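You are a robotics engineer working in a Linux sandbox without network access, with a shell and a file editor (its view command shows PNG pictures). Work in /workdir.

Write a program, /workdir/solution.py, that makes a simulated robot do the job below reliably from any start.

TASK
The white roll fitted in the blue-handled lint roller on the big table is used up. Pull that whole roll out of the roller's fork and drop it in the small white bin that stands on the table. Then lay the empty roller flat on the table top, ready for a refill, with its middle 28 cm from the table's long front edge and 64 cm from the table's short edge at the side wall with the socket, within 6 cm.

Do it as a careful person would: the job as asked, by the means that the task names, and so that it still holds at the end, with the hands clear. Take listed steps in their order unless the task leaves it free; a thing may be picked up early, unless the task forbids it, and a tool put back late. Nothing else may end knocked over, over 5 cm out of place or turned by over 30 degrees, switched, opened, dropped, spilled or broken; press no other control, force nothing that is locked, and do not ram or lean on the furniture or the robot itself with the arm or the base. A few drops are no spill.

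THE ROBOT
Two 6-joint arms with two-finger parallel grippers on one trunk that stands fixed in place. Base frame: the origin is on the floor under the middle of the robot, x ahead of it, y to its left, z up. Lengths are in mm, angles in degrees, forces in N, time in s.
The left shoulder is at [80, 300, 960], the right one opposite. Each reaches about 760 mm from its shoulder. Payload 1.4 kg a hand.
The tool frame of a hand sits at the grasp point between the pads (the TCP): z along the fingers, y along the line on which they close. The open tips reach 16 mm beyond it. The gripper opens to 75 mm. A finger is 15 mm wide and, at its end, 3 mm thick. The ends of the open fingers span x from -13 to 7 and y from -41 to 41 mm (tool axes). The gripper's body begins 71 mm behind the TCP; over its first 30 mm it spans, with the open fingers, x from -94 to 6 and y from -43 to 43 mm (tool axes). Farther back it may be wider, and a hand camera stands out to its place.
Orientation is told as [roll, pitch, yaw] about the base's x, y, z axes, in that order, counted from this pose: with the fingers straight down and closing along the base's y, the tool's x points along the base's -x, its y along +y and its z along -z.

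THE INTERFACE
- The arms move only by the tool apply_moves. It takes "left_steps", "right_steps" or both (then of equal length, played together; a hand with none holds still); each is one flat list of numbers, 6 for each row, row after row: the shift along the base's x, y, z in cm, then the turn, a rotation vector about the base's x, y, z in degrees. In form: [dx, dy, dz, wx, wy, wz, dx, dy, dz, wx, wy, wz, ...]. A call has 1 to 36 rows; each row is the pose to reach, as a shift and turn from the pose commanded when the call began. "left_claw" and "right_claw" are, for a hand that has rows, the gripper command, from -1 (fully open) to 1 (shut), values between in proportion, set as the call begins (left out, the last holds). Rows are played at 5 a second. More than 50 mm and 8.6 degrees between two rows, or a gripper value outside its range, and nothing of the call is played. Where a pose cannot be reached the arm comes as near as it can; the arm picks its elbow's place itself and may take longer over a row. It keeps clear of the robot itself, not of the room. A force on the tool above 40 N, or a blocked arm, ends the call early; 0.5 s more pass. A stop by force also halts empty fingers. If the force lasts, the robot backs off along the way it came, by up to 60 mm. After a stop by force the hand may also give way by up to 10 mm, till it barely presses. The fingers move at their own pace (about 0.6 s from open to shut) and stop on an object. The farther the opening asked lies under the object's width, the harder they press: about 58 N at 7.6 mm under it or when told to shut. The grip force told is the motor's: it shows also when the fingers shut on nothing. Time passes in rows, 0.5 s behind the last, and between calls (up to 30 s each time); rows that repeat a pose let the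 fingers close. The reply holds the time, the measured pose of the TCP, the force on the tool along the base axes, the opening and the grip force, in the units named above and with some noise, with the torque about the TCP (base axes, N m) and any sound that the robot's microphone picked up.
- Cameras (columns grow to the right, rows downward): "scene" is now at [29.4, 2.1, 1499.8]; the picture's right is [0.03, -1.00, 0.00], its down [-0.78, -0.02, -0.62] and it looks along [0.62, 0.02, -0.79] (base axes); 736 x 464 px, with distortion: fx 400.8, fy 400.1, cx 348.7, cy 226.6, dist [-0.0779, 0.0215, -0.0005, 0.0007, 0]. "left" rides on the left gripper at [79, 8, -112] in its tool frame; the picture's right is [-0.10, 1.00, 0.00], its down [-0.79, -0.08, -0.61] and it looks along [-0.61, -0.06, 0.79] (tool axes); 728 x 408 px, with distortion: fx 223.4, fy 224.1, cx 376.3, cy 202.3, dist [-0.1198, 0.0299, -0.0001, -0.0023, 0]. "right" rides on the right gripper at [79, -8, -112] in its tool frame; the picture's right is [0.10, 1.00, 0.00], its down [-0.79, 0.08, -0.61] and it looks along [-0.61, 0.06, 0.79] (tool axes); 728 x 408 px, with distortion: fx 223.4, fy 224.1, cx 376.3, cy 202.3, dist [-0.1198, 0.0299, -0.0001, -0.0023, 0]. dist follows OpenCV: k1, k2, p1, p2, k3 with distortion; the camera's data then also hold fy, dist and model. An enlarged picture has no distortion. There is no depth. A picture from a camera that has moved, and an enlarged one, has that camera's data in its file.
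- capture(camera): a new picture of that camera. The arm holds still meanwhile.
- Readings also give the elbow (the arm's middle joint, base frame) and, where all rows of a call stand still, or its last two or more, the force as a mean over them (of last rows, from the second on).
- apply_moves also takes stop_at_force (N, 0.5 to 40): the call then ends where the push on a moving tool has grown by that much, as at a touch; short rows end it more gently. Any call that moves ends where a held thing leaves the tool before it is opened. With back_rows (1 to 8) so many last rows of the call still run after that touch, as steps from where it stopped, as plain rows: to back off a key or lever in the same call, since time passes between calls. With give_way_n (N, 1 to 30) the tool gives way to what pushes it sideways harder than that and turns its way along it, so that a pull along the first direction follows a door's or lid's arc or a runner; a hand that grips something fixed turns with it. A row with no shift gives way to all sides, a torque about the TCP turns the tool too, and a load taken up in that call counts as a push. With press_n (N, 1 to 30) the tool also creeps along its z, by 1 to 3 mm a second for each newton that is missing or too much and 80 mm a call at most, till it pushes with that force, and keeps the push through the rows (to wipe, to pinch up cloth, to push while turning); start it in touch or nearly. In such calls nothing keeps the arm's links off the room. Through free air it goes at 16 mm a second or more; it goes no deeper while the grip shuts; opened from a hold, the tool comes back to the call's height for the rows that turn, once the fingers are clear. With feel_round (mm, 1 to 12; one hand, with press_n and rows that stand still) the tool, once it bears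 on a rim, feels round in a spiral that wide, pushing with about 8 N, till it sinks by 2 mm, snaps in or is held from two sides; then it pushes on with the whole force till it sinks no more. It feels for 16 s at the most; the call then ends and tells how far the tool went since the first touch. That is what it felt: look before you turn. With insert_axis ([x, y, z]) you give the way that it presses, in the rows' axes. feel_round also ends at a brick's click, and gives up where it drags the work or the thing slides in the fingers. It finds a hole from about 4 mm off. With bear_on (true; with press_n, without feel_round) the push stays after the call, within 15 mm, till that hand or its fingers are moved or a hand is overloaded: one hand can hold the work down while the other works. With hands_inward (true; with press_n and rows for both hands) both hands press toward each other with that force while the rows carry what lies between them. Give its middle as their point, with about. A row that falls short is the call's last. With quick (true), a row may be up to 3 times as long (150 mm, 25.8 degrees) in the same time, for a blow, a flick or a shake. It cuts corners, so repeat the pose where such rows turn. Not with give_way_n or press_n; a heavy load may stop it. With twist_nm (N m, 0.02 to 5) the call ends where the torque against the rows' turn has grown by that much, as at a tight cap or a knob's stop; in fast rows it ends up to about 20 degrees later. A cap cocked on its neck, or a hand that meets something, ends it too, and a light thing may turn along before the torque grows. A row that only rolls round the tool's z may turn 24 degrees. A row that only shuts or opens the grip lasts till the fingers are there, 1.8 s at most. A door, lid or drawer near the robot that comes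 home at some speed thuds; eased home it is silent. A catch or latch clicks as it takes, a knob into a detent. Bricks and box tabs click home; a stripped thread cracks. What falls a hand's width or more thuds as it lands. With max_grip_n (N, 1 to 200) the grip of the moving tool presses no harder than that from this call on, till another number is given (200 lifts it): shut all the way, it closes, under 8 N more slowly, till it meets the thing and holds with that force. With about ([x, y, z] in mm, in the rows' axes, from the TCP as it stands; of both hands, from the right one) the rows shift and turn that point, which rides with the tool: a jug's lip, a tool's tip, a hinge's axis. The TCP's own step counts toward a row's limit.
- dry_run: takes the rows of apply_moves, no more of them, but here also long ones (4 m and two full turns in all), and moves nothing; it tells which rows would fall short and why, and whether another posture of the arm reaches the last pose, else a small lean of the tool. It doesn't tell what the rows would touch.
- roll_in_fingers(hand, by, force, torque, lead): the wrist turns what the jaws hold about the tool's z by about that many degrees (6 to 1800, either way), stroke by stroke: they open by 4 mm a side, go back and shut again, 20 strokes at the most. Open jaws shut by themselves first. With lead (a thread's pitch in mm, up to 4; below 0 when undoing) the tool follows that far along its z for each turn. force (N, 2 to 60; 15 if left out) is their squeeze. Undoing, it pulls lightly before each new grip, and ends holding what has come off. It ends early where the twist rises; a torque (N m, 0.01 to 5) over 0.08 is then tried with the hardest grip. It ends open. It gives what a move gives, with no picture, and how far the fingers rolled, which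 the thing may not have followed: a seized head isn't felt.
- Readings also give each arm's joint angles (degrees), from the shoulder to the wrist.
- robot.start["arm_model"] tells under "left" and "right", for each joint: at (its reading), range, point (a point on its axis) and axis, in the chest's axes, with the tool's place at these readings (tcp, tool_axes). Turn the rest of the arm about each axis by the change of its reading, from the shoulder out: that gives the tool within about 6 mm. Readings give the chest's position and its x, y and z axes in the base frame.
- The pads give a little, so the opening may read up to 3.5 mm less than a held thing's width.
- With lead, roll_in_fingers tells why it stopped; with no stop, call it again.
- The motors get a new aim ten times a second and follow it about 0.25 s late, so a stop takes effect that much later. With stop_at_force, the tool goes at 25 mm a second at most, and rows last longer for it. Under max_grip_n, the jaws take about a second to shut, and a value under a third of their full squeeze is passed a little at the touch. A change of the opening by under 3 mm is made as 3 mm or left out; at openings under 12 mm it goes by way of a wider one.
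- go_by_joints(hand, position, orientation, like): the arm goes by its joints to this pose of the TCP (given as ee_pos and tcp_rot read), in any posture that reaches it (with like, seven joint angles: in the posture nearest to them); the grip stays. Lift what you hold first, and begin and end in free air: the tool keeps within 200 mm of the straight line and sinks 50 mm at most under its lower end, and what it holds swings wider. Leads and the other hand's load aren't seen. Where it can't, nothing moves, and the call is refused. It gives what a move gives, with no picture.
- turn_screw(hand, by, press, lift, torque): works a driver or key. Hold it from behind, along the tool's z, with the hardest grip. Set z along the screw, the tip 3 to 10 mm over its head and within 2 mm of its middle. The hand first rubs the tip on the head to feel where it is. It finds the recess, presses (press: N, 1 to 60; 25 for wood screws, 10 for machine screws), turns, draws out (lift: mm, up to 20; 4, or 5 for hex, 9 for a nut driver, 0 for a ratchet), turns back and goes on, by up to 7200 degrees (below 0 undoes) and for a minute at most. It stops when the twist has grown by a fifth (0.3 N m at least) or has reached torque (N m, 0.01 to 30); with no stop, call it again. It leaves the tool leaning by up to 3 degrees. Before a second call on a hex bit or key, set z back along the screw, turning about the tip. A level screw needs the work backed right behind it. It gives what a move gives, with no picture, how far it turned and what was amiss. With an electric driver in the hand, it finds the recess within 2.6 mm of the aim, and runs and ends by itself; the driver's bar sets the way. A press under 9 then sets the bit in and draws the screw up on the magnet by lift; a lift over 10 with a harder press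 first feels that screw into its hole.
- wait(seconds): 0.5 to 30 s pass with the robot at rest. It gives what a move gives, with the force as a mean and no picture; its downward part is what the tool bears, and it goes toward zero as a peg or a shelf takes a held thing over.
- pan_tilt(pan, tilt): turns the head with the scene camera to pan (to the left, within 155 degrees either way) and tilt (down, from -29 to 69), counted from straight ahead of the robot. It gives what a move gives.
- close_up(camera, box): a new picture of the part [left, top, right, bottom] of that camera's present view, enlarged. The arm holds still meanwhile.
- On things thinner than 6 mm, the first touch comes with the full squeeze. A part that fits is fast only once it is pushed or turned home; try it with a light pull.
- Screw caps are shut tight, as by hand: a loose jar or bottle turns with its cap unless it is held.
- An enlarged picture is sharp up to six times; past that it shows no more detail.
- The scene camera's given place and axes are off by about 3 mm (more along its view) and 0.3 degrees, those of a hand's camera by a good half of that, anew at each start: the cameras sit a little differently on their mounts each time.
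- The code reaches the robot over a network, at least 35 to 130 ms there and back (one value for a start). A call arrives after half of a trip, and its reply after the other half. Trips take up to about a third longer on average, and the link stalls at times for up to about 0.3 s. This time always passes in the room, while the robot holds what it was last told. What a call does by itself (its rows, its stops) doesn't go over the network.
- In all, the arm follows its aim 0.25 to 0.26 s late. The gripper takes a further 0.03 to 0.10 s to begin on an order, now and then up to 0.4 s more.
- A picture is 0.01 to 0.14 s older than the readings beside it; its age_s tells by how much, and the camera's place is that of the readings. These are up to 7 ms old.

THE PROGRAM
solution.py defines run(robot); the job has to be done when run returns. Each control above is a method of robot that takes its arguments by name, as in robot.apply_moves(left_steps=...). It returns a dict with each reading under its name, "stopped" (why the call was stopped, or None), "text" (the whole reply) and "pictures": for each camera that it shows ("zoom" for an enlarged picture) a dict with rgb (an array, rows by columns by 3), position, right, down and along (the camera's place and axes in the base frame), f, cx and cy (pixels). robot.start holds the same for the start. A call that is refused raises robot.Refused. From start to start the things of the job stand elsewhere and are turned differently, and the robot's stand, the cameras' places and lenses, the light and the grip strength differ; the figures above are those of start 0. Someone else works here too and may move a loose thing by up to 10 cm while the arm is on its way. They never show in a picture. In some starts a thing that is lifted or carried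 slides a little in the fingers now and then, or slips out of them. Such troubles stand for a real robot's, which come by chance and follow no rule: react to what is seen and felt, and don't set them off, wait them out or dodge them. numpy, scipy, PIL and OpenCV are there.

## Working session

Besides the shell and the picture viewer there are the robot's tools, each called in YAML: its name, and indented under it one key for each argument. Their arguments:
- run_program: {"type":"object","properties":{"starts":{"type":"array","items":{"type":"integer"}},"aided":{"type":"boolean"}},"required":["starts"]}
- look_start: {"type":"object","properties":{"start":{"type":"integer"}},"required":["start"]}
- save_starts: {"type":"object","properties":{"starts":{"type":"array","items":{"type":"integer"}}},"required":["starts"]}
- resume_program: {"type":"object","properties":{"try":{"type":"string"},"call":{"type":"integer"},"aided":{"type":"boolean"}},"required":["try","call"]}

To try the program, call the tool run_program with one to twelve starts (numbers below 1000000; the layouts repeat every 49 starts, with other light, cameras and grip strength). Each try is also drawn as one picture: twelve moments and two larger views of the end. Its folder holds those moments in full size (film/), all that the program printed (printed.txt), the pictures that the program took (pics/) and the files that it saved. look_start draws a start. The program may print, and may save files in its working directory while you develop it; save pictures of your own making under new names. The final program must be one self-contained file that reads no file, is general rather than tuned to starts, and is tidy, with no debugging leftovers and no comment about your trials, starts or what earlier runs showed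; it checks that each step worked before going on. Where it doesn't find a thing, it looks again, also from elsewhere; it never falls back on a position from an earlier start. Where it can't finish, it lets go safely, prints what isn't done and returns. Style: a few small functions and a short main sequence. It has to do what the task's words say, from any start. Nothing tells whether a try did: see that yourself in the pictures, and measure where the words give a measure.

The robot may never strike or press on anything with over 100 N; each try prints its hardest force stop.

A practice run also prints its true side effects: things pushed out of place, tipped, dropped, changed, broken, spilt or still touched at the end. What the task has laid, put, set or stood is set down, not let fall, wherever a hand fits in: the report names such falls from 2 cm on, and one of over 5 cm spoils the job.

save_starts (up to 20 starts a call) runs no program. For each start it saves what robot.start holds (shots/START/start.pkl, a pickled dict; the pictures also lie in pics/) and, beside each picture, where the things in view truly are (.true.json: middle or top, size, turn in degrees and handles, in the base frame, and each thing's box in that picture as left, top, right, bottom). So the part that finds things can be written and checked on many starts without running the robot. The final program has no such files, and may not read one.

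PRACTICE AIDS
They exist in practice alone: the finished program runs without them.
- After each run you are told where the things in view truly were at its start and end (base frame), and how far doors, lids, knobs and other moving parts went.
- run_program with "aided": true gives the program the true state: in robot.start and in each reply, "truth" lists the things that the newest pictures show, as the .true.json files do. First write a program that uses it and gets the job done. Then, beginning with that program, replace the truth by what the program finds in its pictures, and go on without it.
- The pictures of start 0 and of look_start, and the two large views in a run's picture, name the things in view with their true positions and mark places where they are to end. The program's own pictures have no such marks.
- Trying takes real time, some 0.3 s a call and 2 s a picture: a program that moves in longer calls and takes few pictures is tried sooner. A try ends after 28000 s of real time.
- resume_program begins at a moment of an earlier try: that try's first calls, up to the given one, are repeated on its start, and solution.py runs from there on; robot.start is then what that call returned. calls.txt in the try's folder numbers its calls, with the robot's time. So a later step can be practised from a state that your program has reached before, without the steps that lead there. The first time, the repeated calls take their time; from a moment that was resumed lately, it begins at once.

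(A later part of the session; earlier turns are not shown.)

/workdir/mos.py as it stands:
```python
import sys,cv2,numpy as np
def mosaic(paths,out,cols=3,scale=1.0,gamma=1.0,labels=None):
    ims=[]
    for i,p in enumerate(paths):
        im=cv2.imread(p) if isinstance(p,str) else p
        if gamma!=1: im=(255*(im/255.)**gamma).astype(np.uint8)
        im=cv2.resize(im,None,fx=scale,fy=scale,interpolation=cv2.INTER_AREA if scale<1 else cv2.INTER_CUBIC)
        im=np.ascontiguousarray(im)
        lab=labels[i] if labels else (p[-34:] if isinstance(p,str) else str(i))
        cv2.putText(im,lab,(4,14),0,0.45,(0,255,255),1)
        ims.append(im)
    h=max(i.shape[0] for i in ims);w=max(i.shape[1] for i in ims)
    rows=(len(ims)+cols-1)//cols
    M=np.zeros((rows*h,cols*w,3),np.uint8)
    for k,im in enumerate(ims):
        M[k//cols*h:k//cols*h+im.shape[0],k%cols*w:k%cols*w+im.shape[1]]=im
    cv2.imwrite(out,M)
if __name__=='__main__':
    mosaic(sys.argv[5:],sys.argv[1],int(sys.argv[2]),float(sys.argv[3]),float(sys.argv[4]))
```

View /workdir/v/m1.png

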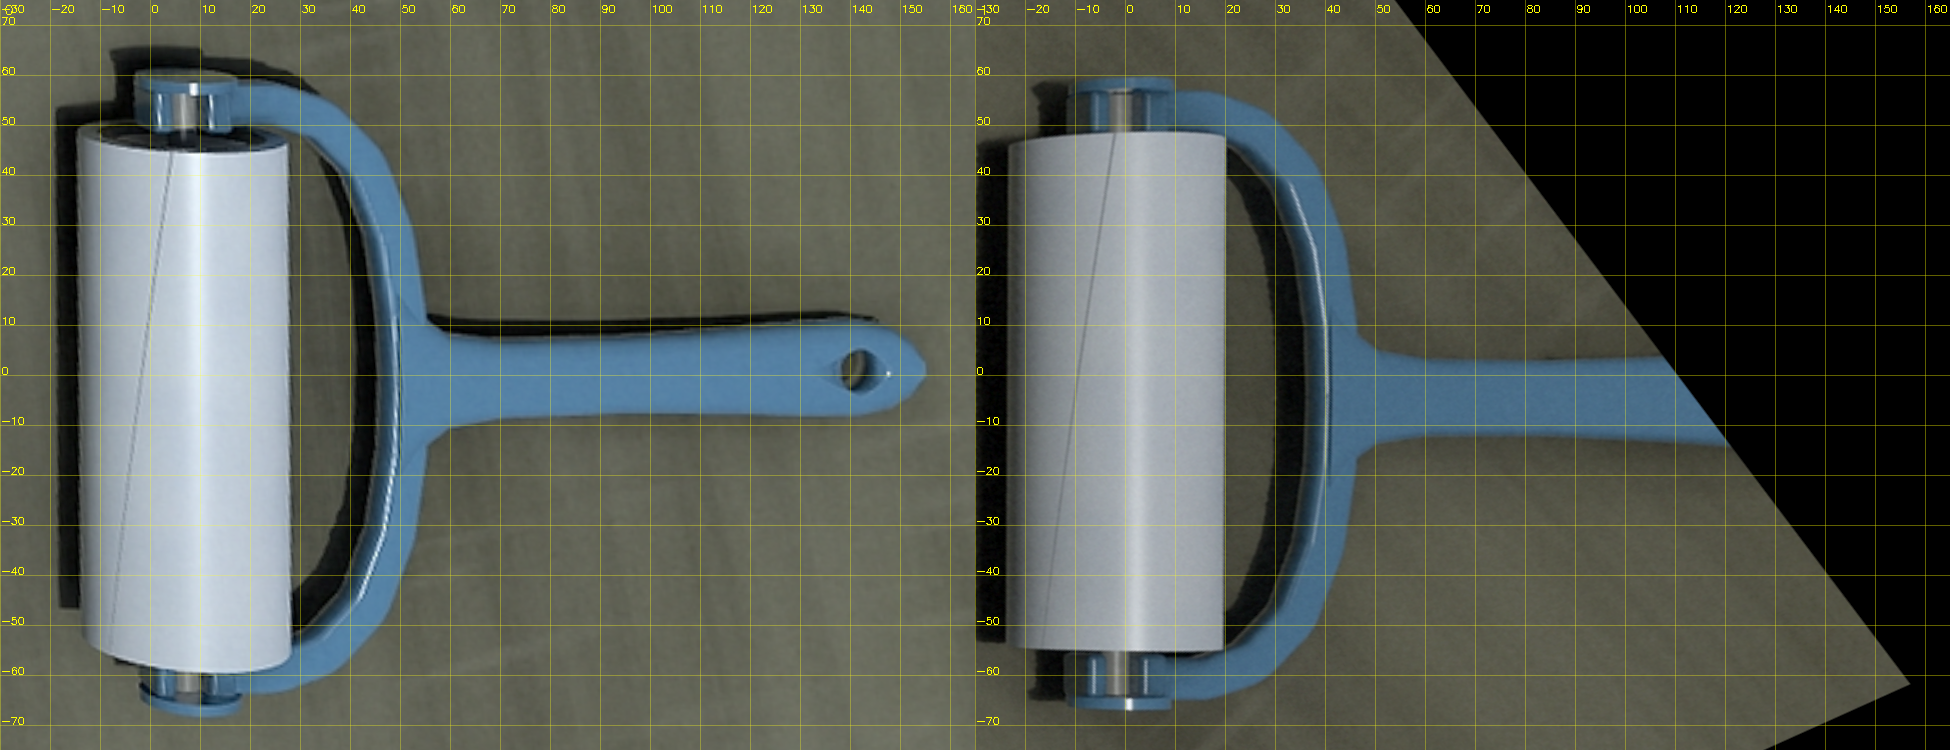

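look_start:
  start: 21

```text
time: 0.0
left_ee_pos: [398.5, 300.2, 884.9]
left_tcp_rot: [-0.5, -0.3, -0.1]
left_contact_force: [-0.7, -1.2, 0.7]
left_ft_torque: [-0.04, -0.02, 0.0]
left_finger_gap: 74.9
left_grasp_force: 0.1
left_joint angles: [-0.2, 26.8, 0.0, 93.1, 59.8, 89.5, -0.2]
left_elbow: [199.0, 300.1, 1196.1]
right_ee_pos: [397.7, -300.4, 884.2]
right_tcp_rot: [-0.3, -0.1, 0.3]
right_contact_force: [-0.2, 0.4, -0.3]
right_ft_torque: [0.01, 0.0, -0.03]
right_finger_gap: 74.9
right_grasp_force: 0.1
right_joint angles: [0.1, 26.8, 0.0, 93.3, 59.8, 90.3, -0.2]
right_elbow: [199.1, -300.0, 1196.1]
chest position: [-0.1, -0.1, 960.0]
chest axes: [[1.0, 0.0, 0.0], [0.0, 1.0, 0.0], [0.0, 0.0, 1.0]]
head pan, tilt: [49.1, 68.8]
pictures: runs/007_start21/pics/000_scene.png, runs/007_start21/pics/000_right.png, runs/007_start21/pics/000_left.png
```

View /workdir/runs/007_start21/pics/000_scene.png

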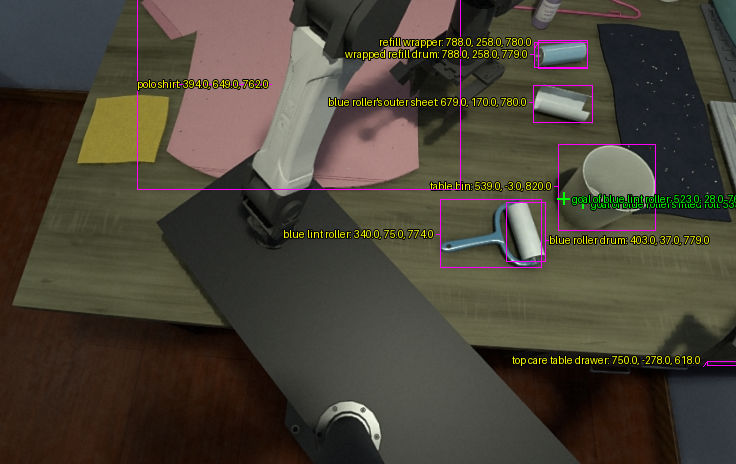

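```bash
cd /workdir; cat > lib0.py <<'E'
import numpy as np, cv2, pickle
from scipy.spatial.transform import Rotation as Rot
DOWN=np.diag([-1.,1.,-1.])
def proj(p,P):
    d=np.asarray(P,float)-p['position']
    z=d@p['along']; x,y=d@p['right']/z,d@p['down']/z
    k=p.get('dist',np.zeros(5)); r=x*x+y*y
    s=1+k[0]*r+k[1]*r*r+k[4]*r**3
    xd=x*s+2*k[2]*x*y+k[3]*(r+2*x*x); yd=y*s+k[2]*(r+2*y*y)+2*k[3]*x*y
    return np.stack([p['cx']+p['f']*xd,p['cy']+p.get('fy',p['f'])*yd],-1)
def rot(axis,deg):
    a=np.array(axis,float); return Rot.from_rotvec(a/np.linalg.norm(a)*deg,degrees=True).as_matrix()
class Rig:
    def __init__(s,robot):
        s.r=robot; s.last=robot.start
        s.cmd={a:s.pose(a) for a in('left','right')}
    def pose(s,a):
        return np.array(s.last[a+'_ee_pos']),Rot.from_euler('xyz',s.last[a+'_tcp_rot'],degrees=True).as_matrix()@DOWN
    def rows(s,a,p,R,n):
        p0,R0=s.cmd[a]; w=Rot.from_matrix(R@R0.T).as_rotvec(degrees=True)
        return [float(x) for i in range(1,n+1) for x in list((p-p0)*i/n/10)+list(w*i/n)]
    def count(s,a,p,R,step):
        p0,R0=s.cmd[a]; w=Rot.from_matrix(R@R0.T).magnitude()*57.3
        return int(max(1,np.ceil(np.linalg.norm(p-p0)/step),np.ceil(w/8)))
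    def go(s,a,p,R=None,step=35,claw=None,hold=0,**kw):
        p=np.array(p,float); R=s.cmd[a][1] if R is None else R
        rows=s.rows(a,p,R,s.count(a,p,R,step)); rows+=rows[-6:]*hold
        if claw is not None: kw[a+'_claw']=claw
        s.last=s.r.apply_moves(**{a+'_steps':rows},**kw); s.cmd[a]=(p,R)
        s.show(a)
    def show(s,a):
        p,R=s.pose(a); l=s.last
        print('%.1f'%l['time'],a,'cmd',s.cmd[a][0].round(1),'err',(p-s.cmd[a][0]).round(1),Rot.from_matrix(R@s.cmd[a][1].T).as_rotvec(degrees=True).round(1),'F',l[a+'_contact_force'],'gap',l[a+'_finger_gap'],l[a+'_grasp_force'],l['stopped'] or '', [x for x in l['text'].split('\n') if 'sound' in x or 'hear' in x or 'short' in x])
    def zoom(s,cam,P,w):
        p=s.r.capture(camera=cam)['pictures'][cam]
        c=proj(p,P); h=w*0.62; H,W=p['rgb'].shape[:2]
        c=np.clip(c,[w,h],[W-w,H-h])
        return s.r.close_up(camera=cam,box=[int(c[0]-w),int(c[1]-h),int(c[0]+w),int(c[1]+h)])
np.set_printoptions(suppress=True,linewidth=200)
E
cat lib0.py - > solution.py <<'E'
def run(robot):
    g=Rig(robot)
    robot.pan_tilt(pan=0,tilt=55)
    g.go('right',[400,-300,1000])
    g.go('left',[400,300,1000])
    g.go('left',[380,20,1080],rot([0,0,1],0)@rot([1,0,0],-80)@DOWN)
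    g.zoom('scene',[380,100,1080],170)
    print(g.last['text'])
    g.go('left',[380,20,1080],rot([0,1,0],-60)@rot([1,0,0],-80)@DOWN)
    g.zoom('scene',[380,100,1080],170)
    g.go('left',[380,20,1080],rot([0,1,0],30)@rot([1,0,0],-80)@DOWN)
    g.zoom('scene',[380,100,1080],170)
    g.zoom('scene',[380,40,1080],70)
    g.go('left',[400,120,900],DOWN)
    g.go('left',[400,120,820],DOWN,claw=1)
    for d in ([3,0,0],[3,0,0],[3,0,0],[-3,0,0],[-3,0,0],[-3,0,0],[-3,0,0],[0,3,0],[0,3,0],[0,3,0],[0,-3,0],[0,-3,0],[0,-3,0],[0,-3,0],[0,0,3],[0,0,3],[0,0,3],[0,0,3],[0,0,-3],[0,0,-3],[0,0,-3],[0,0,-3],[0,0,-3]):
        g.go('left',g.cmd['left'][0]+d)
    for i in range(22):
        g.go('left',g.cmd['left'][0]+[0,0,-4],hold=2)
        if g.last['stopped'] or g.last['left_contact_force'][2]>30: break
    print(g.last['text'])
    for i in range(8):
        g.go('left',g.cmd['left'][0]+[0,0,6],hold=2)
E
```

```text
(no output)
```

run_program:
  starts: [30]

```text
start 30: the program ran to its end; ended at 75 s after 69 calls; force stops 0; side effects: none; picture: runs/008_start30/film.png
truly, at the start (base frame, mm): blue lint roller middle [420.0, -99.0, 774.0], turned -61.0 degrees; table bin middle [629.0, -275.0, 820.0], turned 124.0 degrees; clothes care table top [583.0, 264.0, 760.0], turned -45.0 degrees; blue roller drum middle [484.0, -63.0, 779.0], turned to 0.0 degrees (shut 0.0, open 360.0); polo shirt middle [429.0, 613.0, 762.0], its own corners (two of the hem, then the upper outer ends) [[42.0, 578.0, 762.0], [393.0, 225.0, 762.0], [809.0, 452.0, 761.0], [268.0, 993.0, 761.0]], the middle of its top edge [650.0, 834.0, 762.0], 100% lying open; blue roller's outer sheet middle [714.0, 134.0, 780.0], its own corners [[699.0, 183.0, 807.0], [752.0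, 101.0, 807.0], [722.0, 81.0, 802.0], [669.0, 163.0, 802.0]], 48% lying open; wrapped refill drum middle [824.0, 223.0, 779.0], turned to 0.0 degrees (shut 0.0, open 360.0); refill wrapper middle [824.0, 223.0, 780.0], its own corners [[780.0, 245.0, 799.0], [865.0, 196.0, 799.0], [864.0, 195.0, 799.0], [779.0, 244.0, 799.0]], 37% lying open
truly, at the end (base frame, mm): blue lint roller middle [420.0, -99.0, 774.0], turned -61.0 degrees; blue roller's fitted roll middle [484.0, -63.0, 779.0], turned -61.0 degrees; table bin middle [629.0, -275.0, 820.0], turned 124.0 degrees; clothes care table top [583.0, 264.0, 760.0], turned -45.0 degrees; blue roller drum middle [484.0, -63.0, 779.0], turned to 0.0 degrees (shut 0.0, open 360.0); blue roller's outer sheet middle [714.0, 134.0, 780.0], its own corners [[699.0, 183.0, 807.0], [752.0, 101.0, 807.0], [722.0, 81.0, 802.0], [669.0, 163.0, 802.0]], 48% lying open; refill wrapper middle [824.0, 223.0, 780.0], its own corners [[780.0, 245.0, 799.0], [865.0, 196.0, 799.0], [864.0, 195.0, 799.0], [779.0, 244.0, 799.0]], 37% lying open; wrapped refill drum middle [824.0, 223.0, 779.0], turned to 0.0 degrees (shut 0.0, open 360.0)
truly, parts that move: blue roller drum turns from 0 (shut) to 360 (open) degrees: 0 at the start, 0 to 0 on the way, 0 at the end; wrapped refill drum turns from 0 (shut) to 360 (open) degrees: 0 at the start, 0 to 0 on the way, 0 at the end
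. ] [-0.4 -0.7  0.1] F [-2.7, 0.9, 7.7] gap 0.0 42.0  []
57.6 left cmd [397. 117. 753.] err [ 3.  -0.4 21.5] [-0.4 -0.7  0.1] F [-2.9, 1.8, 9.8] gap 0.0 41.4  []
58.9 left cmd [397. 117. 749.] err [ 3.1 -0.2 25.2] [-0.4 -0.6  0.1] F [-4.1, 1.3, 10.8] gap 0.0 41.5  []
60.1 left cmd [397. 117. 745.] err [ 3.  -0.3 29. ] [-0.4 -0.6  0.1] F [-3.5, 1.1, 13.5] gap 0.0 41.6  []
61.4 left cmd [397. 117. 741.] err [ 2.9 -0.5 32.7] [-0.4 -0.6  0.1] F [-4.6, 2.9, 15.4] gap 0.0 42.0  []
62.6 left cmd [397. 117. 737.] err [ 2.8 -0.5 36.2] [-0.3 -0.5  0.1] F [-3.0, 2.2, 16.6] gap 0.0 41.5  []
63.9 left cmd [397. 117. 733.] err [ 2.8 -0.5 39.8] [-0.4 -0.5  0.1] F [-5.0, 2.5, 17.7] gap 0.0 41.8  []
65.1 left cmd [397. 117. 729.] err [ 3.1 -0.6 43.5] [-0.4 -0.3  0.1] F [-4.2, 2.2, 19.6] gap 0.0 41.5  []
time: 65.1
left_ee_pos: [400.1, 116.4, 772.5]
left_tcp_rot: [-0.4, -0.3, 0.1]
left_contact_force: [-4.2, 2.2, 19.6]
left_mean force: [-3.86, 2.44, 19.62]
left_ft_torque: [0.09, -0.02, -0.02]
left_finger_gap: 0.0
left_grasp_force: 41.5
left_joint angles: [25.4, 45.6, 0.0, 89.6, 44.3, 89.8, 25.6]
left_elbow: [248.0, 209.9, 1145.0]
right_ee_pos: [399.7, -299.7, 998.5]
right_tcp_rot: [0.4, -0.8, 0.2]
right_contact_force: [-1.3, 0.1, -1.8]
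right_mean force: [-0.89, 0.28, -0.46]
right_ft_torque: [-0.02, -0.02, 0.01]
right_finger_gap: 75.0
right_grasp_force: 0.0
right_joint angles: [-0.1, 24.9, 0.0, 69.7, 84.5, 89.6, -0.3]
right_elbow: [190.8, -300.0, 1199.0]
left joints allow a turn about the tool's z of: [150.0, -90.0]
chest position: [-0.4, -0.1, 959.9]
chest axes: [[1.0, 0.0, 0.0003], [0.0, 1.0, 0.0], [-0.0003, 0.0, 1.0]]
head pan, tilt: [-0.1, 55.1]
66.4 left cmd [397. 117. 735.] err [ 3.2 -0.5 37.9] [-0.4 -0.3  0.1] F [-2.4, 2.1, 16.2] gap 0.0 41.3  []
67.6 left cmd [397. 117. 741.] err [ 3.1 -0.7 32.3] [-0.4 -0.3  0.1] F [-1.7, 2.0, 14.8] gap 0.0 41.1  []
68.9 left cmd [397. 117. 747.] err [ 3.2 -0.6 26.9] [-0.4 -0.3  0.1] F [0.1, 0.6, 12.1] gap 0.0 41.8  []
70.1 left cmd [397. 117. 753.] err [ 3.2 -0.6 21.3] [-0.4 -0.3  0.1] F [1.1, 0.1, 10.2] gap 0.0 41.5  []
71.4 left cmd [397. 117. 759.] err [ 3.2 -0.3 16.2] [-0.4 -0.3  0.1] F [1.1, -0.4, 7.5] gap 0.0 42.3  []
72.6 left cmd [397. 117. 765.] err [ 3.1 -0.3 10.6] [-0.4 -0.3  0.1] F [2.9, -1.7, 3.9] gap 0.0 42.0  []
73.9 left cmd [397. 117. 771.] err [ 3.2 -0.2  5. ] [-0.4 -0.3  0.1] F [3.3, -0.8, 4.0] gap 0.0 41.4  []
75.1 left cmd [397. 117. 777.] err [ 2.6 -0.3 -0.3] [-0.4 -0.2  0.1] F [3.6, -0.4, 0.1] gap 0.0 41.4  []
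```

```bash
cd /workdir; grep cmd runs/008_start30/printed.txt | head -48 | cut -c1-130;  python3 mos.py v/m1.png 2 1.2 0.55 runs/008_start30/pics/*zoom.png
```

```text
2.9 right cmd [ 400. -300. 1000.] err [-1.3 -0.3 -3.5] [-0.   0.3 -0.1] F [-7.7, 0.9, -3.2] gap 75.0 0.2  []
4.4 left cmd [ 400.  300. 1000.] err [-0.9  0.3 -0.9] [-0.  -0.   0.1] F [-7.1, -0.6, -3.0] gap 75.0 0.0  []
7.0 left cmd [ 380.   20. 1080.] err [ 5.3  0.5 -4.7] [0.3 0.5 0.7] F [5.2, -0.2, 1.4] gap 75.0 0.0  []
9.6 left cmd [ 380.   20. 1080.] err [ 1.5  0.2 -2.5] [ 0.2  1.3 -0.1] F [4.2, -1.2, 1.2] gap 75.0 0.1  []
13.0 left cmd [ 380.   20. 1080.] err [-0.5 -1.2  4.6] [ 0.  -1.   0.2] F [0.2, 0.8, 2.5] gap 75.0 0.1  []
16.4 left cmd [400. 120. 900.] err [1.8 0.5 6.2] [-0.3 -0.7  0.3] F [-1.1, 0.0, 0.7] gap 75.0 0.1  []
17.7 left cmd [400. 120. 820.] err [ 2.9 -0.6  5.4] [-0.3 -0.8  0.2] F [0.3, 0.2, 1.4] gap 0.0 41.6  []
18.5 left cmd [403. 120. 820.] err [-1.4  0.7  1.8] [ 0.  -0.2  0.2] F [-4.4, 1.9, 1.5] gap 0.0 41.6  []
19.6 left cmd [406. 120. 820.] err [0.1 0.4 2.3] [-0.3 -0.5  0.3] F [-8.0, 2.8, -0.3] gap 0.0 42.1  []
20.4 left cmd [409. 120. 820.] err [-0.3 -0.4  1.8] [-0.3 -0.5  0.2] F [-7.7, 2.3, 0.9] gap 0.0 41.8  []
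21.3 left cmd [406. 120. 820.] err [ 1.4 -1.2  1.6] [-0.2 -0.4  0.1] F [4.8, -3.3, -0.2] gap 0.0 42.2  []
22.1 left cmd [403. 120. 820.] err [ 0.   1.2 -1.6] [0.1 0.3 0.1] F [3.8, -1.1, -0.7] gap 0.0 41.1  []
23.0 left cmd [400. 120. 820.] err [-1.7  2.3 -5.7] [ 0.4  0.9 -0. ] F [4.7, -2.3, -0.7] gap 0.0 42.1  []
23.8 left cmd [397. 120. 820.] err [-0.8  2.5 -4.1] [0.3 0.7 0.1] F [5.3, -2.1, 0.0] gap 0.0 41.7  []
24.7 left cmd [397. 123. 820.] err [-1.2  0.6 -5.1] [0.3 0.8 0.2] F [5.0, -2.7, -0.5] gap 0.0 41.4  []
25.5 left cmd [397. 126. 820.] err [-1.7 -0.4 -5. ] [0.3 0.7 0.2] F [4.2, -2.5, -0.7] gap 0.0 41.2  []
26.4 left cmd [397. 129. 820.] err [-1.8 -1.  -4.4] [0.3 0.7 0.1] F [4.0, -2.5, -1.1] gap 0.0 41.7  []
27.2 left cmd [397. 126. 820.] err [-2.4  1.3 -4.5] [0.3 0.7 0.1] F [0.6, -1.5, -1.1] gap 0.0 41.7  []
28.1 left cmd [397. 123. 820.] err [-2.8  3.2 -4.4] [ 0.3  0.7 -0. ] F [0.2, 0.3, -0.9] gap 0.0 41.4  []
28.9 left cmd [397. 120. 820.] err [ 0.1  3.2 -2.1] [0.1 0.2 0.2] F [2.0, 1.1, -1.0] gap 0.0 41.3  []
29.8 left cmd [397. 117. 820.] err [-0.8  2.5 -1.5] [-0.   0.1  0.1] F [-1.7, 2.0, -0.7] gap 0.0 41.7  []
30.6 left cmd [397. 117. 823.] err [-0.5  2.5 -3. ] [-0.   0.1  0.1] F [-2.4, 1.2, -0.3] gap 0.0 41.9  []
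31.5 left cmd [397. 117. 826.] err [-0.7  2.4 -3.8] [0.1 0.3 0.1] F [-1.8, 0.3, -2.3] gap 0.0 41.4  []
32.3 left cmd [397. 117. 829.] err [-1.9  2.9 -5.7] [0.3 0.6 0.1] F [0.5, 0.4, -2.0] gap 0.0 41.5  []
33.2 left cmd [397. 117. 832.] err [-1.6  2.8 -7.3] [0.3 0.7 0.1] F [0.1, 0.8, -2.1] gap 0.0 41.6  []
34.0 left cmd [397. 117. 829.] err [-1.3  2.6 -4.6] [0.3 0.7 0.1] F [1.1, 0.0, -0.2] gap 0.0 41.0  []
34.9 left cmd [397. 117. 826.] err [-0.6  1.9 -1.9] [0.2 0.4 0.1] F [-0.2, 1.8, 0.1] gap 0.0 41.0  []
35.7 left cmd [397. 117. 823.] err [ 0.9  1.5 -0.1] [0.  0.  0.1] F [3.6, -1.0, 0.4] gap 0.0 41.7  []
36.6 left cmd [397. 117. 820.] err [1.1 1.4 1.3] [-0.1 -0.1  0.1] F [-0.7, 1.4, 0.4] gap 0.0 42.1  []
37.4 left cmd [397. 117. 817.] err [1.9 0.9 3.3] [-0.2 -0.4  0.1] F [0.1, 0.0, 0.4] gap 0.0 41.7  []
38.7 left cmd [397. 117. 813.] err [3.  0.3 5.2] [-0.4 -0.6  0.1] F [0.1, 0.3, 1.4] gap 0.0 41.7  []
39.9 left cmd [397. 117. 809.] err [2.6 0.5 4.7] [-0.3 -0.6  0.1] F [-0.5, 0.2, 1.5] gap 0.0 41.7  []
41.2 left cmd [397. 117. 805.] err [2.7 0.4 5.2] [-0.4 -0.7  0.1] F [-0.2, 1.3, 0.8] gap 0.0 41.7  []
42.4 left cmd [397. 117. 801.] err [2.9 0.1 5.8] [-0.4 -0.7  0.1] F [-0.1, 0.1, 1.8] gap 0.0 41.7  []
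43.8 left cmd [397. 117. 797.] err [3.  0.  5.5] [-0.4 -0.7  0.1] F [-0.4, 0.0, 1.9] gap 0.0 41.7  []
45.1 left cmd [397. 117. 793.] err [ 3.5 -0.2  5.6] [-0.4 -0.7  0.1] F [-0.8, 0.1, 1.7] gap 0.0 41.5  []
46.4 left cmd [397. 117. 789.] err [3.  0.2 5.2] [-0.4 -0.7  0.1] F [0.4, 0.0, 1.1] gap 0.0 41.3  []
47.6 left cmd [397. 117. 785.] err [ 3.1 -0.2  6.1] [-0.4 -0.7  0.1] F [0.2, 0.6, 2.8] gap 0.0 41.8  []
48.9 left cmd [397. 117. 781.] err [2.1 0.1 5.5] [-0.4 -0.7  0.1] F [0.3, 0.2, 1.8] gap 0.0 41.6  []
50.1 left cmd [397. 117. 777.] err [2.3 0.1 4.9] [-0.4 -0.6  0.1] F [-1.1, 0.6, 1.3] gap 0.0 41.4  []
51.4 left cmd [397. 117. 773.] err [ 2.9 -0.3  5.5] [-0.4 -0.7  0.1] F [-0.5, 0.7, 1.5] gap 0.0 41.5  []
52.6 left cmd [397. 117. 769.] err [ 3.2 -0.3  6.9] [-0.3 -0.6  0.1] F [1.3, -0.1, 2.3] gap 0.0 41.4  []
53.9 left cmd [397. 117. 765.] err [ 3.3 -0.4 10.5] [-0.4 -0.7  0.1] F [0.2, 0.3, 4.9] gap 0.0 41.4  []
55.1 left cmd [397. 117. 761.] err [ 2.9 -0.4 14.3] [-0.4 -0.7  0.1] F [-0.9, 0.4, 6.6] gap 0.0 41.4  []
56.4 left cmd [397. 117. 757.] err [ 3.  -0.3 18. ] [-0.4 -0.7  0.1] F [-2.7, 0.9, 7.7] gap 0.0 42.0  []
57.6 left cmd [397. 117. 753.] err [ 3.  -0.4 21.5] [-0.4 -0.7  0.1] F [-2.9, 1.8, 9.8] gap 0.0 41.4  []
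58.9 left cmd [397. 117. 749.] err [ 3.1 -0.2 25.2] [-0.4 -0.6  0.1] F [-4.1, 1.3, 10.8] gap 0.0 41.5  []
60.1 left cmd [397. 117. 745.] err [ 3.  -0.3 29. ] [-0.4 -0.6  0.1] F [-3.5, 1.1, 13.5] gap 0.0 41.6  []
```

View /workdir/v/m1.png

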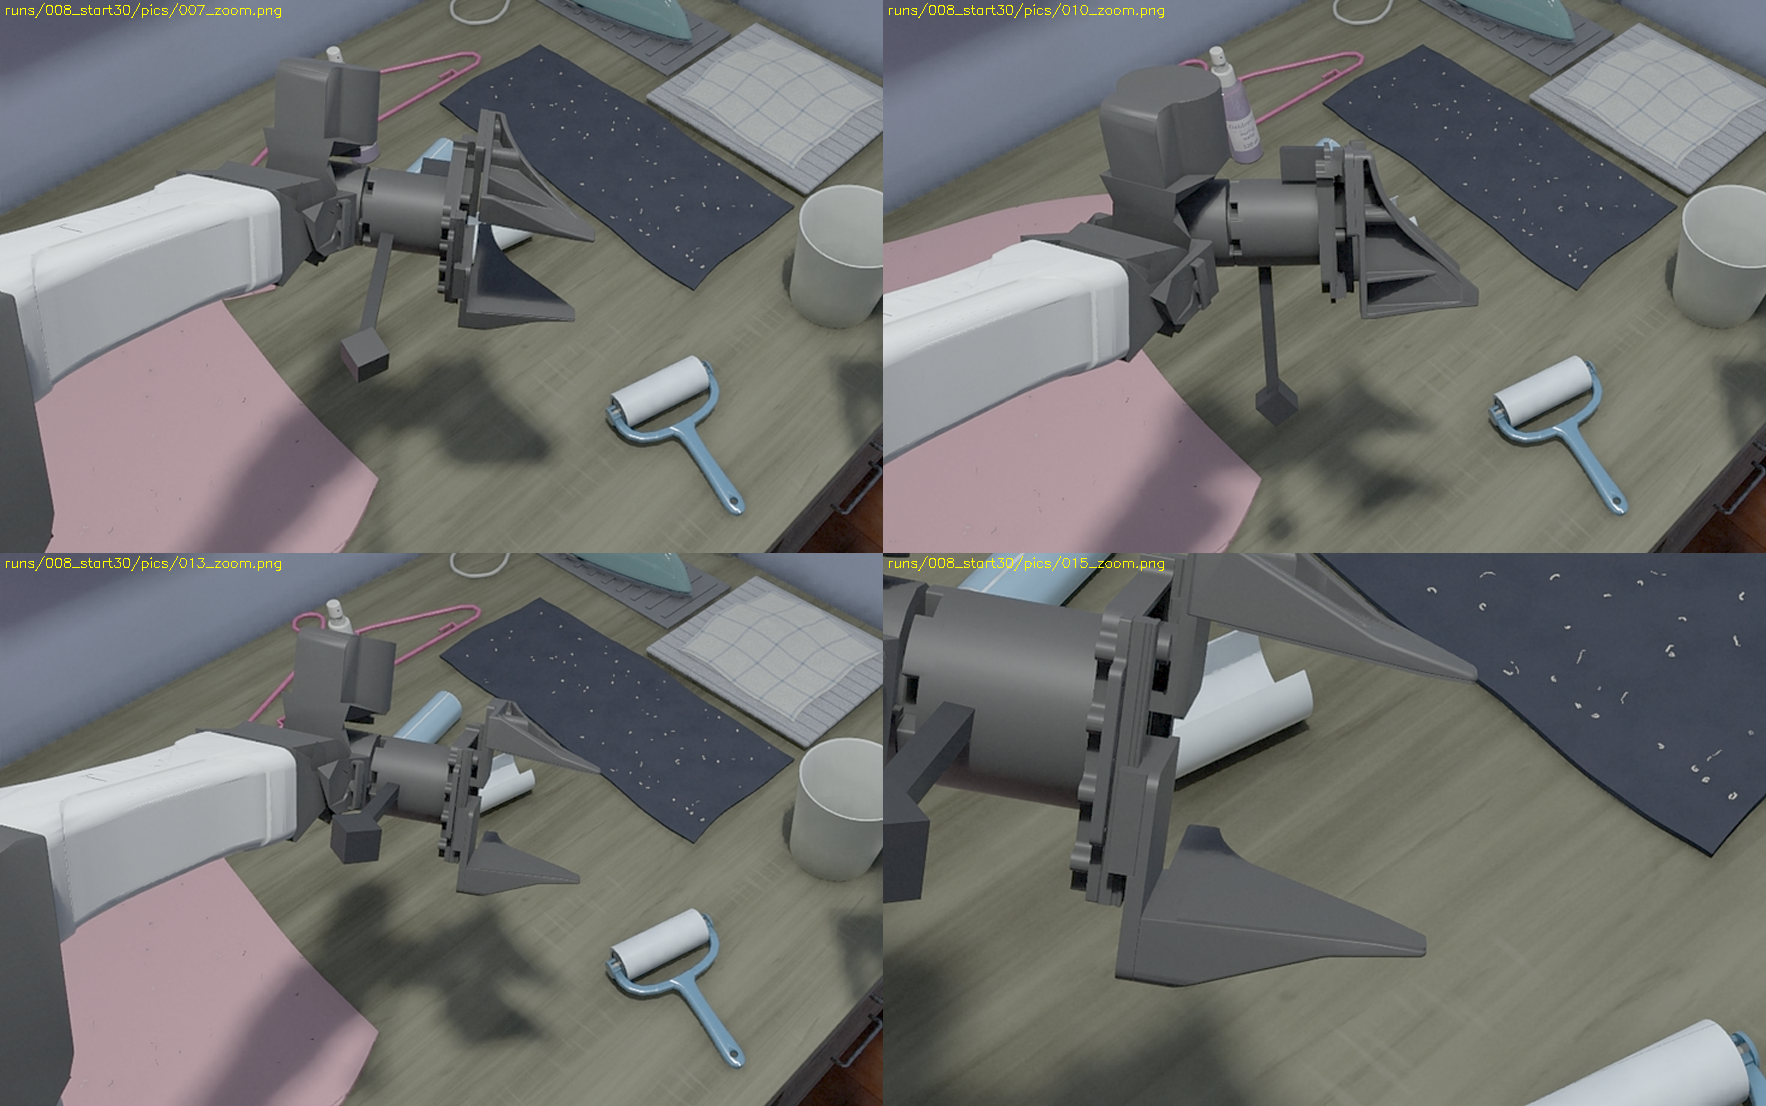

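```bash
cd /workdir; cat >> lib0.py <<'E'
def settle(g,a,p,R=None,n=3,tol=1.5):
    for i in range(n):
        e=np.array(p)-g.pose(a)[0]
        if np.linalg.norm(e)<tol: break
        g.go(a,g.cmd[a][0]+e*0.8)
def truthof(g):
    return {t['name']:t for t in g.last.get('truth',[])}
E
cat lib0.py - > solution.py <<'E'
def run(robot):
    g=Rig(robot); th=truthof(g)
    d=np.array(th['blue roller drum']['centre']); a=np.array(th['blue roller drum']['axis'])
    h=np.array(th['blue lint roller']['centre'])-d; h[2]=0; h/=np.linalg.norm(h); hd=np.degrees(np.arctan2(h[1],h[0]))
    a=np.cross([0,0,1],h); Z=np.array([0,0,1.])
    robot.pan_tilt(pan=0,tilt=60)
    RL=rot(a,30)@rot(Z,hd-180)@DOWN; RR=rot(a,-15)@rot(Z,hd-90)@DOWN
    print(RL[:,2],RR[:,2])
    pl=d+62*h; pl[2]=762; pl=pl-16*RL[:,2]
    pr=d-6*RR[:,2]
    g.go('right',[380,-280,960])
    g.go('left',pl+[0,0,110],RL,claw=-0.2)
    g.go('left',pl+[0,0,45],RL); g.zoom('left',d+40*h,150); 
    g.go('left',pl+[0,0,15],RL); settle(g,'left',pl+[0,0,15]); g.zoom('left',d+40*h,150); g.zoom('scene',d+40*h,70)
    g.go('left',g.cmd['left'][0]-[0,0,16],step=8); settle(g,'left',pl,n=2)
    g.go('left',g.cmd['left'][0],claw=1,hold=4); g.zoom('left',d+40*h,150)
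    g.go('right',pr-RR[:,2]*110,RR,claw=-0.5); 
    print(g.last['text'])
    g.go('right',pr-RR[:,2]*40,RR); settle(g,'right',pr-RR[:,2]*40);g.zoom('right',d,150); g.zoom('scene',d+20*h,70)
    g.go('right',g.cmd['right'][0]+RR[:,2]*40,RR,step=10); settle(g,'right',pr,n=2);g.zoom('right',d,150); 
    g.go('right',g.cmd['right'][0],claw=1,hold=4); g.zoom('right',d,150); g.zoom('scene',d+20*h,70)
    g.go('left',g.cmd['left'][0]-[0,0,55],step=10,hold=2); g.show('right')
    g.zoom('scene',d+20*h,70)
    for i in range(14):
        g.go('right',g.cmd['right'][0]+[0,0,6],hold=1); g.show('left')
        if i%3==2: g.zoom('scene',d+20*h,70)
        if 'lick' in g.last['text']: print(g.last['text'])
    g.zoom('right',d,150);g.zoom('left',d+40*h,150)
E
```

```text
(no output)
```

run_program:
  starts: [7]
  aided: true

```text
start 7: the program ran to its end; ended at 45 s after 66 calls; force stops 1, the hardest at 43 N; side effects: blue roller is still touched; blue roller cap roll is still touched; blue roller doesn't lie flat; picture: runs/009_start7/film.png
truly, at the start (base frame, mm): blue lint roller middle [404.0, 79.0, 774.0], turned -173.0 degrees; blue roller's fitted roll middle [413.0, 6.0, 779.0], turned -173.0 degrees; table bin middle [552.0, -263.0, 820.0], turned -165.0 degrees; clothes care table top [583.0, 264.0, 760.0], turned -45.0 degrees; blue roller drum middle [413.0, 6.0, 779.0], turned to 0.0 degrees (shut 0.0, open 360.0); polo shirt middle [429.0, 613.0, 762.0], its own corners (two of the hem, then the upper outer ends) [[42.0, 578.0, 762.0], [393.0, 225.0, 762.0], [809.0, 452.0, 761.0], [268.0, 993.0, 761.0]], the middle of its top edge [650.0, 834.0, 762.0], 100% lying open; blue roller's outer sheet middle [714.0, 134.0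, 780.0], its own corners [[699.0, 183.0, 807.0], [752.0, 101.0, 807.0], [722.0, 81.0, 802.0], [669.0, 163.0, 802.0]], 48% lying open; wrapped refill drum middle [824.0, 223.0, 779.0], turned to 0.0 degrees (shut 0.0, open 360.0); refill wrapper middle [824.0, 223.0, 780.0], its own corners [[780.0, 245.0, 799.0], [865.0, 196.0, 799.0], [864.0, 195.0, 799.0], [779.0, 244.0, 799.0]], 37% lying open
truly, at the end (base frame, mm): blue lint roller middle [424.0, 59.0, 793.0], turned -170.0 degrees; blue roller's fitted roll middle [437.0, -9.0, 817.0], turned -170.0 degrees; table bin middle [552.0, -263.0, 820.0], turned -165.0 degrees; blue roller drum middle [437.0, -9.0, 817.0], turned to -9.8 degrees (shut 0.0, open 360.0); blue roller's outer sheet middle [714.0, 134.0, 780.0], its own corners [[699.0, 183.0, 807.0], [752.0, 101.0, 807.0], [722.0, 81.0, 802.0], [669.0, 163.0, 802.0]], 48% lying open; refill wrapper middle [824.0, 223.0, 780.0], its own corners [[780.0, 245.0, 799.0], [865.0, 196.0, 799.0], [864.0, 195.0, 799.0], [779.0, 244.0, 799.0]], 37% lying open; wrapped refill drum middle [824.0, 223.0, 779.0], turned to 0.0 degrees (shut 0.0, open 360.0)
truly, parts that move: blue roller drum turns from 0 (shut) to 360 (open) degrees: 0 at the start, -9.8 to 0.1 on the way, -9.8 at the end; wrapped refill drum turns from 0 (shut) to 360 (open) degrees: 0 at the start, 0 to 0 on the way, 0 at the end
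9, 4.3] gap 17.5 59.9  []
33.4 right cmd [410.8   7.1 802. ] err [ -0.5  -8.3 -13.9] [-1.9 -0.1  1.8] F [-0.4, 0.0, -5.7] gap 38.5 55.5  []
33.4 left cmd [401.4  75.9 705.2] err [14.1 -3.9 78.5] [-2.  -2.3  0.2] F [-0.3, 1.1, 4.0] gap 17.5 60.2  []
34.5 right cmd [410.8   7.1 808. ] err [ -0.3 -10.2 -18.5] [-2.3  0.1  1.7] F [1.0, 1.2, -8.9] gap 38.5 55.1  []
34.5 left cmd [401.4  75.9 705.2] err [14.1 -4.8 78.6] [-2.3 -2.3  0.2] F [-0.9, 1.4, 5.5] gap 17.5 60.5  []
35.5 right cmd [410.8   7.1 814. ] err [ -0.9 -11.3 -23. ] [-3.   0.2  1.7] F [2.5, 0.9, -7.5] gap 38.5 55.0  []
35.5 left cmd [401.4  75.9 705.2] err [14.4 -6.4 79.6] [-2.8 -2.3 -0. ] F [-0.5, 1.3, 6.2] gap 17.5 59.8  []
36.8 right cmd [410.8   7.1 820. ] err [ -0.9 -13.5 -27. ] [-3.7  0.2  1.6] F [1.0, -0.2, -8.4] gap 38.5 55.3  []
36.8 left cmd [401.4  75.9 705.2] err [14.6 -8.4 80.2] [-3.3 -2.3 -0.1] F [-0.4, 1.1, 6.0] gap 17.5 59.7  []
37.9 right cmd [410.8   7.1 826. ] err [ -1.  -15.3 -30.7] [-4.2  0.3  1.6] F [1.1, 0.3, -9.0] gap 38.5 55.1  []
37.9 left cmd [401.4  75.9 705.2] err [ 14.7 -10.2  81. ] [-3.9 -2.3 -0.3] F [-1.4, 1.6, 5.5] gap 17.5 59.6  []
38.9 right cmd [410.8   7.1 832. ] err [ -0.5 -17.5 -32.7] [-4.7  0.6  1.4] F [2.1, 0.3, -9.7] gap 38.5 54.5  []
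38.9 left cmd [401.4  75.9 705.2] err [ 15.5 -12.7  83.1] [-4.7 -2.5 -0.4] F [-1.3, 2.0, 6.0] gap 17.5 60.6  []
40.2 right cmd [410.8   7.1 838. ] err [  0.1 -18.4 -34.2] [-4.9  0.5  1.3] F [1.7, 0.6, -10.2] gap 38.5 54.9  []
40.2 left cmd [401.4  75.9 705.2] err [ 16.3 -14.1  85.2] [-5.  -2.7 -0.6] F [-1.6, 2.3, 6.5] gap 17.5 60.3  []
41.2 right cmd [410.8   7.1 844. ] err [  0.9 -18.9 -35.3] [-5.1  0.5  1.2] F [2.2, -0.1, -10.3] gap 38.5 54.5  []
41.2 left cmd [401.4  75.9 705.2] err [ 17.1 -15.1  87.3] [-5.3 -3.  -0.7] F [-1.5, 1.6, 6.9] gap 17.5 60.1  []
42.3 right cmd [410.8   7.1 850. ] err [  1.6 -19.1 -36.4] [-5.3  0.5  1.1] F [2.2, -0.2, -11.2] gap 38.2 54.7  []
42.3 left cmd [401.4  75.9 705.2] err [ 18.3 -16.2  89.5] [-5.6 -3.3 -0.7] F [-3.0, 2.3, 8.6] gap 17.5 59.8  []
43.6 right cmd [410.8   7.1 856. ] err [  3.1 -19.8 -37.1] [-5.4  0.5  1. ] F [1.6, -0.1, -11.0] gap 38.2 53.8  []
43.6 left cmd [401.4  75.9 705.2] err [ 19.8 -17.3  92. ] [-5.9 -3.5 -0.7] F [-1.9, 2.2, 8.1] gap 17.5 59.7  []
44.6 right cmd [410.8   7.1 862. ] err [  3.7 -19.6 -38. ] [-5.5  0.4  0.8] F [2.5, -0.5, -11.1] gap 38.2 54.1  []
44.6 left cmd [401.4  75.9 705.2] err [ 20.8 -18.1  94.1] [-6.2 -3.9 -0.8] F [-2.1, 1.0, 9.5] gap 17.5 59.9  []
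```

```bash
cd /workdir; grep -v -e '^left_' -e '^right_' -e chest runs/009_start7/printed.txt | head -32 | cut -c1-220; ls runs/009_start7/pics/*zoom.png | wc -l; python3 mos.py v/m1.png 3 0.85 0.7 $(ls runs/009_start7/pics/*zoom.png | head -12)
```

```text
[ 0.06118062 -0.49624282 -0.8660254 ] [-0.03166942  0.25687418 -0.96592583]
2.7 right cmd [ 380. -280.  960.] err [-2.  -2.2 -6.7] [-0.   0.9  0. ] F [2.0, -0.4, -1.5] gap 75.0 0.1  []
5.5 left cmd [404.4  75.5 885.9] err [-2.1  2.3  1.2] [ 0.2 -0.1  0.4] F [-2.1, 1.5, -1.4] gap 45.0 0.0  []
6.6 left cmd [404.4  75.5 820.9] err [ 1.5 -0.7  5. ] [-0.1 -0.8  0.3] F [-0.2, -0.4, 1.9] gap 45.0 0.1  []
7.7 left cmd [404.4  75.5 790.9] err [ 1.3 -0.6  4.5] [ 0.1 -0.6  0.2] F [0.0, -0.1, 2.6] gap 45.0 0.1  []
8.6 left cmd [403.4  75.9 787.2] err [ 2.9 -0.8  5.3] [-0.1 -0.8  0.2] F [-0.7, 0.6, 1.7] gap 45.0 0.0  []
9.4 left cmd [401.9  76.2 785.9] err [ 2.7 -0.6  5. ] [-0.  -0.7  0.3] F [0.5, -0.4, 1.7] gap 45.0 0.1  []
11.0 left cmd [401.9  76.2 769.9] err [ 3.  -0.1 12.2] [-0.  -0.8  0.3] F [-1.8, 0.6, 7.6] gap 45.0 0.1  []
11.8 left cmd [401.6  75.7 764.9] err [ 3.  -0.4 16.8] [-0.  -0.8  0.2] F [-2.8, 2.1, 10.1] gap 44.8 0.1  []
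12.7 left cmd [401.4  75.9 760.2] err [ 3.2 -0.7 21. ] [-0.1 -0.8  0.2] F [-3.9, 2.8, 13.3] gap 44.8 0.0  []
14.9 left cmd [401.4  75.9 760.2] err [13.4 -0.7 20.9] [-0.5 -3.   1. ] F [-2.2, 2.8, 9.9] gap 17.5 60.2  []
17.4 right cmd [416.7 -23.8 891. ] err [-2.6 -1.9  3.4] [-0.2 -0.5 -0.1] F [-8.2, -4.8, -1.9] gap 56.0 0.0  []
time: 17.4
right joints allow a turn about the tool's z of: [90.0, -20.0]
head pan, tilt: [0.0, 60.0]
18.5 right cmd [414.5  -5.8 823.4] err [ 2.1 -0.3  7.7] [ 0.3 -1.1 -0.1] F [2.7, 1.2, 2.6] gap 56.0 0.1  []
19.3 right cmd [412.7  -5.6 817.3] err [ 3.9 -0.2  7.9] [ 0.3 -0.9 -0.1] F [0.9, 0.4, 3.5] gap 56.0 0.0  []
20.1 right cmd [411.   -5.6 815.9] err [ 3.5 -0.6  6.5] [ 0.2 -0.8 -0.1] F [1.7, 0.4, 1.0] gap 56.0 0.1  []
22.4 right cmd [409.8   4.7 777.2] err [ 2.9 -2.5  8.3] [-0.1 -0.4 -0. ] F [-1.1, -4.9, 2.7] gap 56.0 0.1  []
23.2 right cmd [410.2   6.5 776.7] err [ 2.2 -2.8  6.4] [-0.2 -0.3 -0.2] F [-1.3, -2.1, 1.7] gap 56.0 0.4  []
24.0 right cmd [410.8   7.1 778. ] err [ 1.7 -3.3  5.3] [-0.2 -0.3 -0.1] F [-3.3, -3.1, 0.9] gap 56.0 0.1  []
26.1 right cmd [410.8   7.1 778. ] err [ 1.3 -3.5  5.2] [-0.4 -0.3  1.1] F [-2.5, -3.1, 1.9] gap 39.0 59.6  []
28.6 left cmd [401.4  75.9 705.2] err [13.5  0.4 77.4] [-0.6 -2.2  0.7] F [0.1, 1.7, 4.2] gap 17.5 60.2 stopped in row 7 (left hand): the force on the tool passed its limit at 43 N (the readings are from after the stop);
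28.6 right cmd [410.8   7.1 778. ] err [ 0.3 -4.   6.1] [-0.3 -0.2  1.8] F [0.3, -0.8, 1.0] gap 38.5 55.9 stopped in row 7 (left hand): the force on the tool passed its limit at 43 N (the readings are from after the stop
30.0 right cmd [410.8   7.1 784. ] err [ 0.1 -3.8  0.2] [-0.4 -0.3  1.9] F [-6.5, -4.7, -1.6] gap 38.5 56.1  []
30.0 left cmd [401.4  75.9 705.2] err [13.8  0.1 77.5] [-0.7 -2.3  0.6] F [1.1, 0.7, 4.4] gap 17.5 60.0  []
31.1 right cmd [410.8   7.1 790. ] err [ 1.1 -5.8 -4.5] [-1.  -0.3  1.8] F [-0.8, -1.3, -3.5] gap 38.5 55.4  []
31.1 left cmd [401.4  75.9 705.2] err [14.5 -1.5 77.6] [-1.1 -2.4  0.5] F [0.4, 1.1, 3.8] gap 17.5 60.5  []
32.1 right cmd [410.8   7.1 796. ] err [ 0.3 -7.1 -9.6] [-1.4 -0.2  1.8] F [-2.4, -3.3, -4.5] gap 38.5 54.8  []
32.1 left cmd [401.4  75.9 705.2] err [14.4 -2.5 78.1] [-1.5 -2.4  0.4] F [-0.2, 0.9, 4.3] gap 17.5 59.9  []
33.4 right cmd [410.8   7.1 802. ] err [ -0.5  -8.3 -13.9] [-1.9 -0.1  1.8] F [-0.4, 0.0, -5.7] gap 38.5 55.5  []
33.4 left cmd [401.4  75.9 705.2] err [14.1 -3.9 78.5] [-2.  -2.3  0.2] F [-0.3, 1.1, 4.0] gap 17.5 60.2  []
16
```

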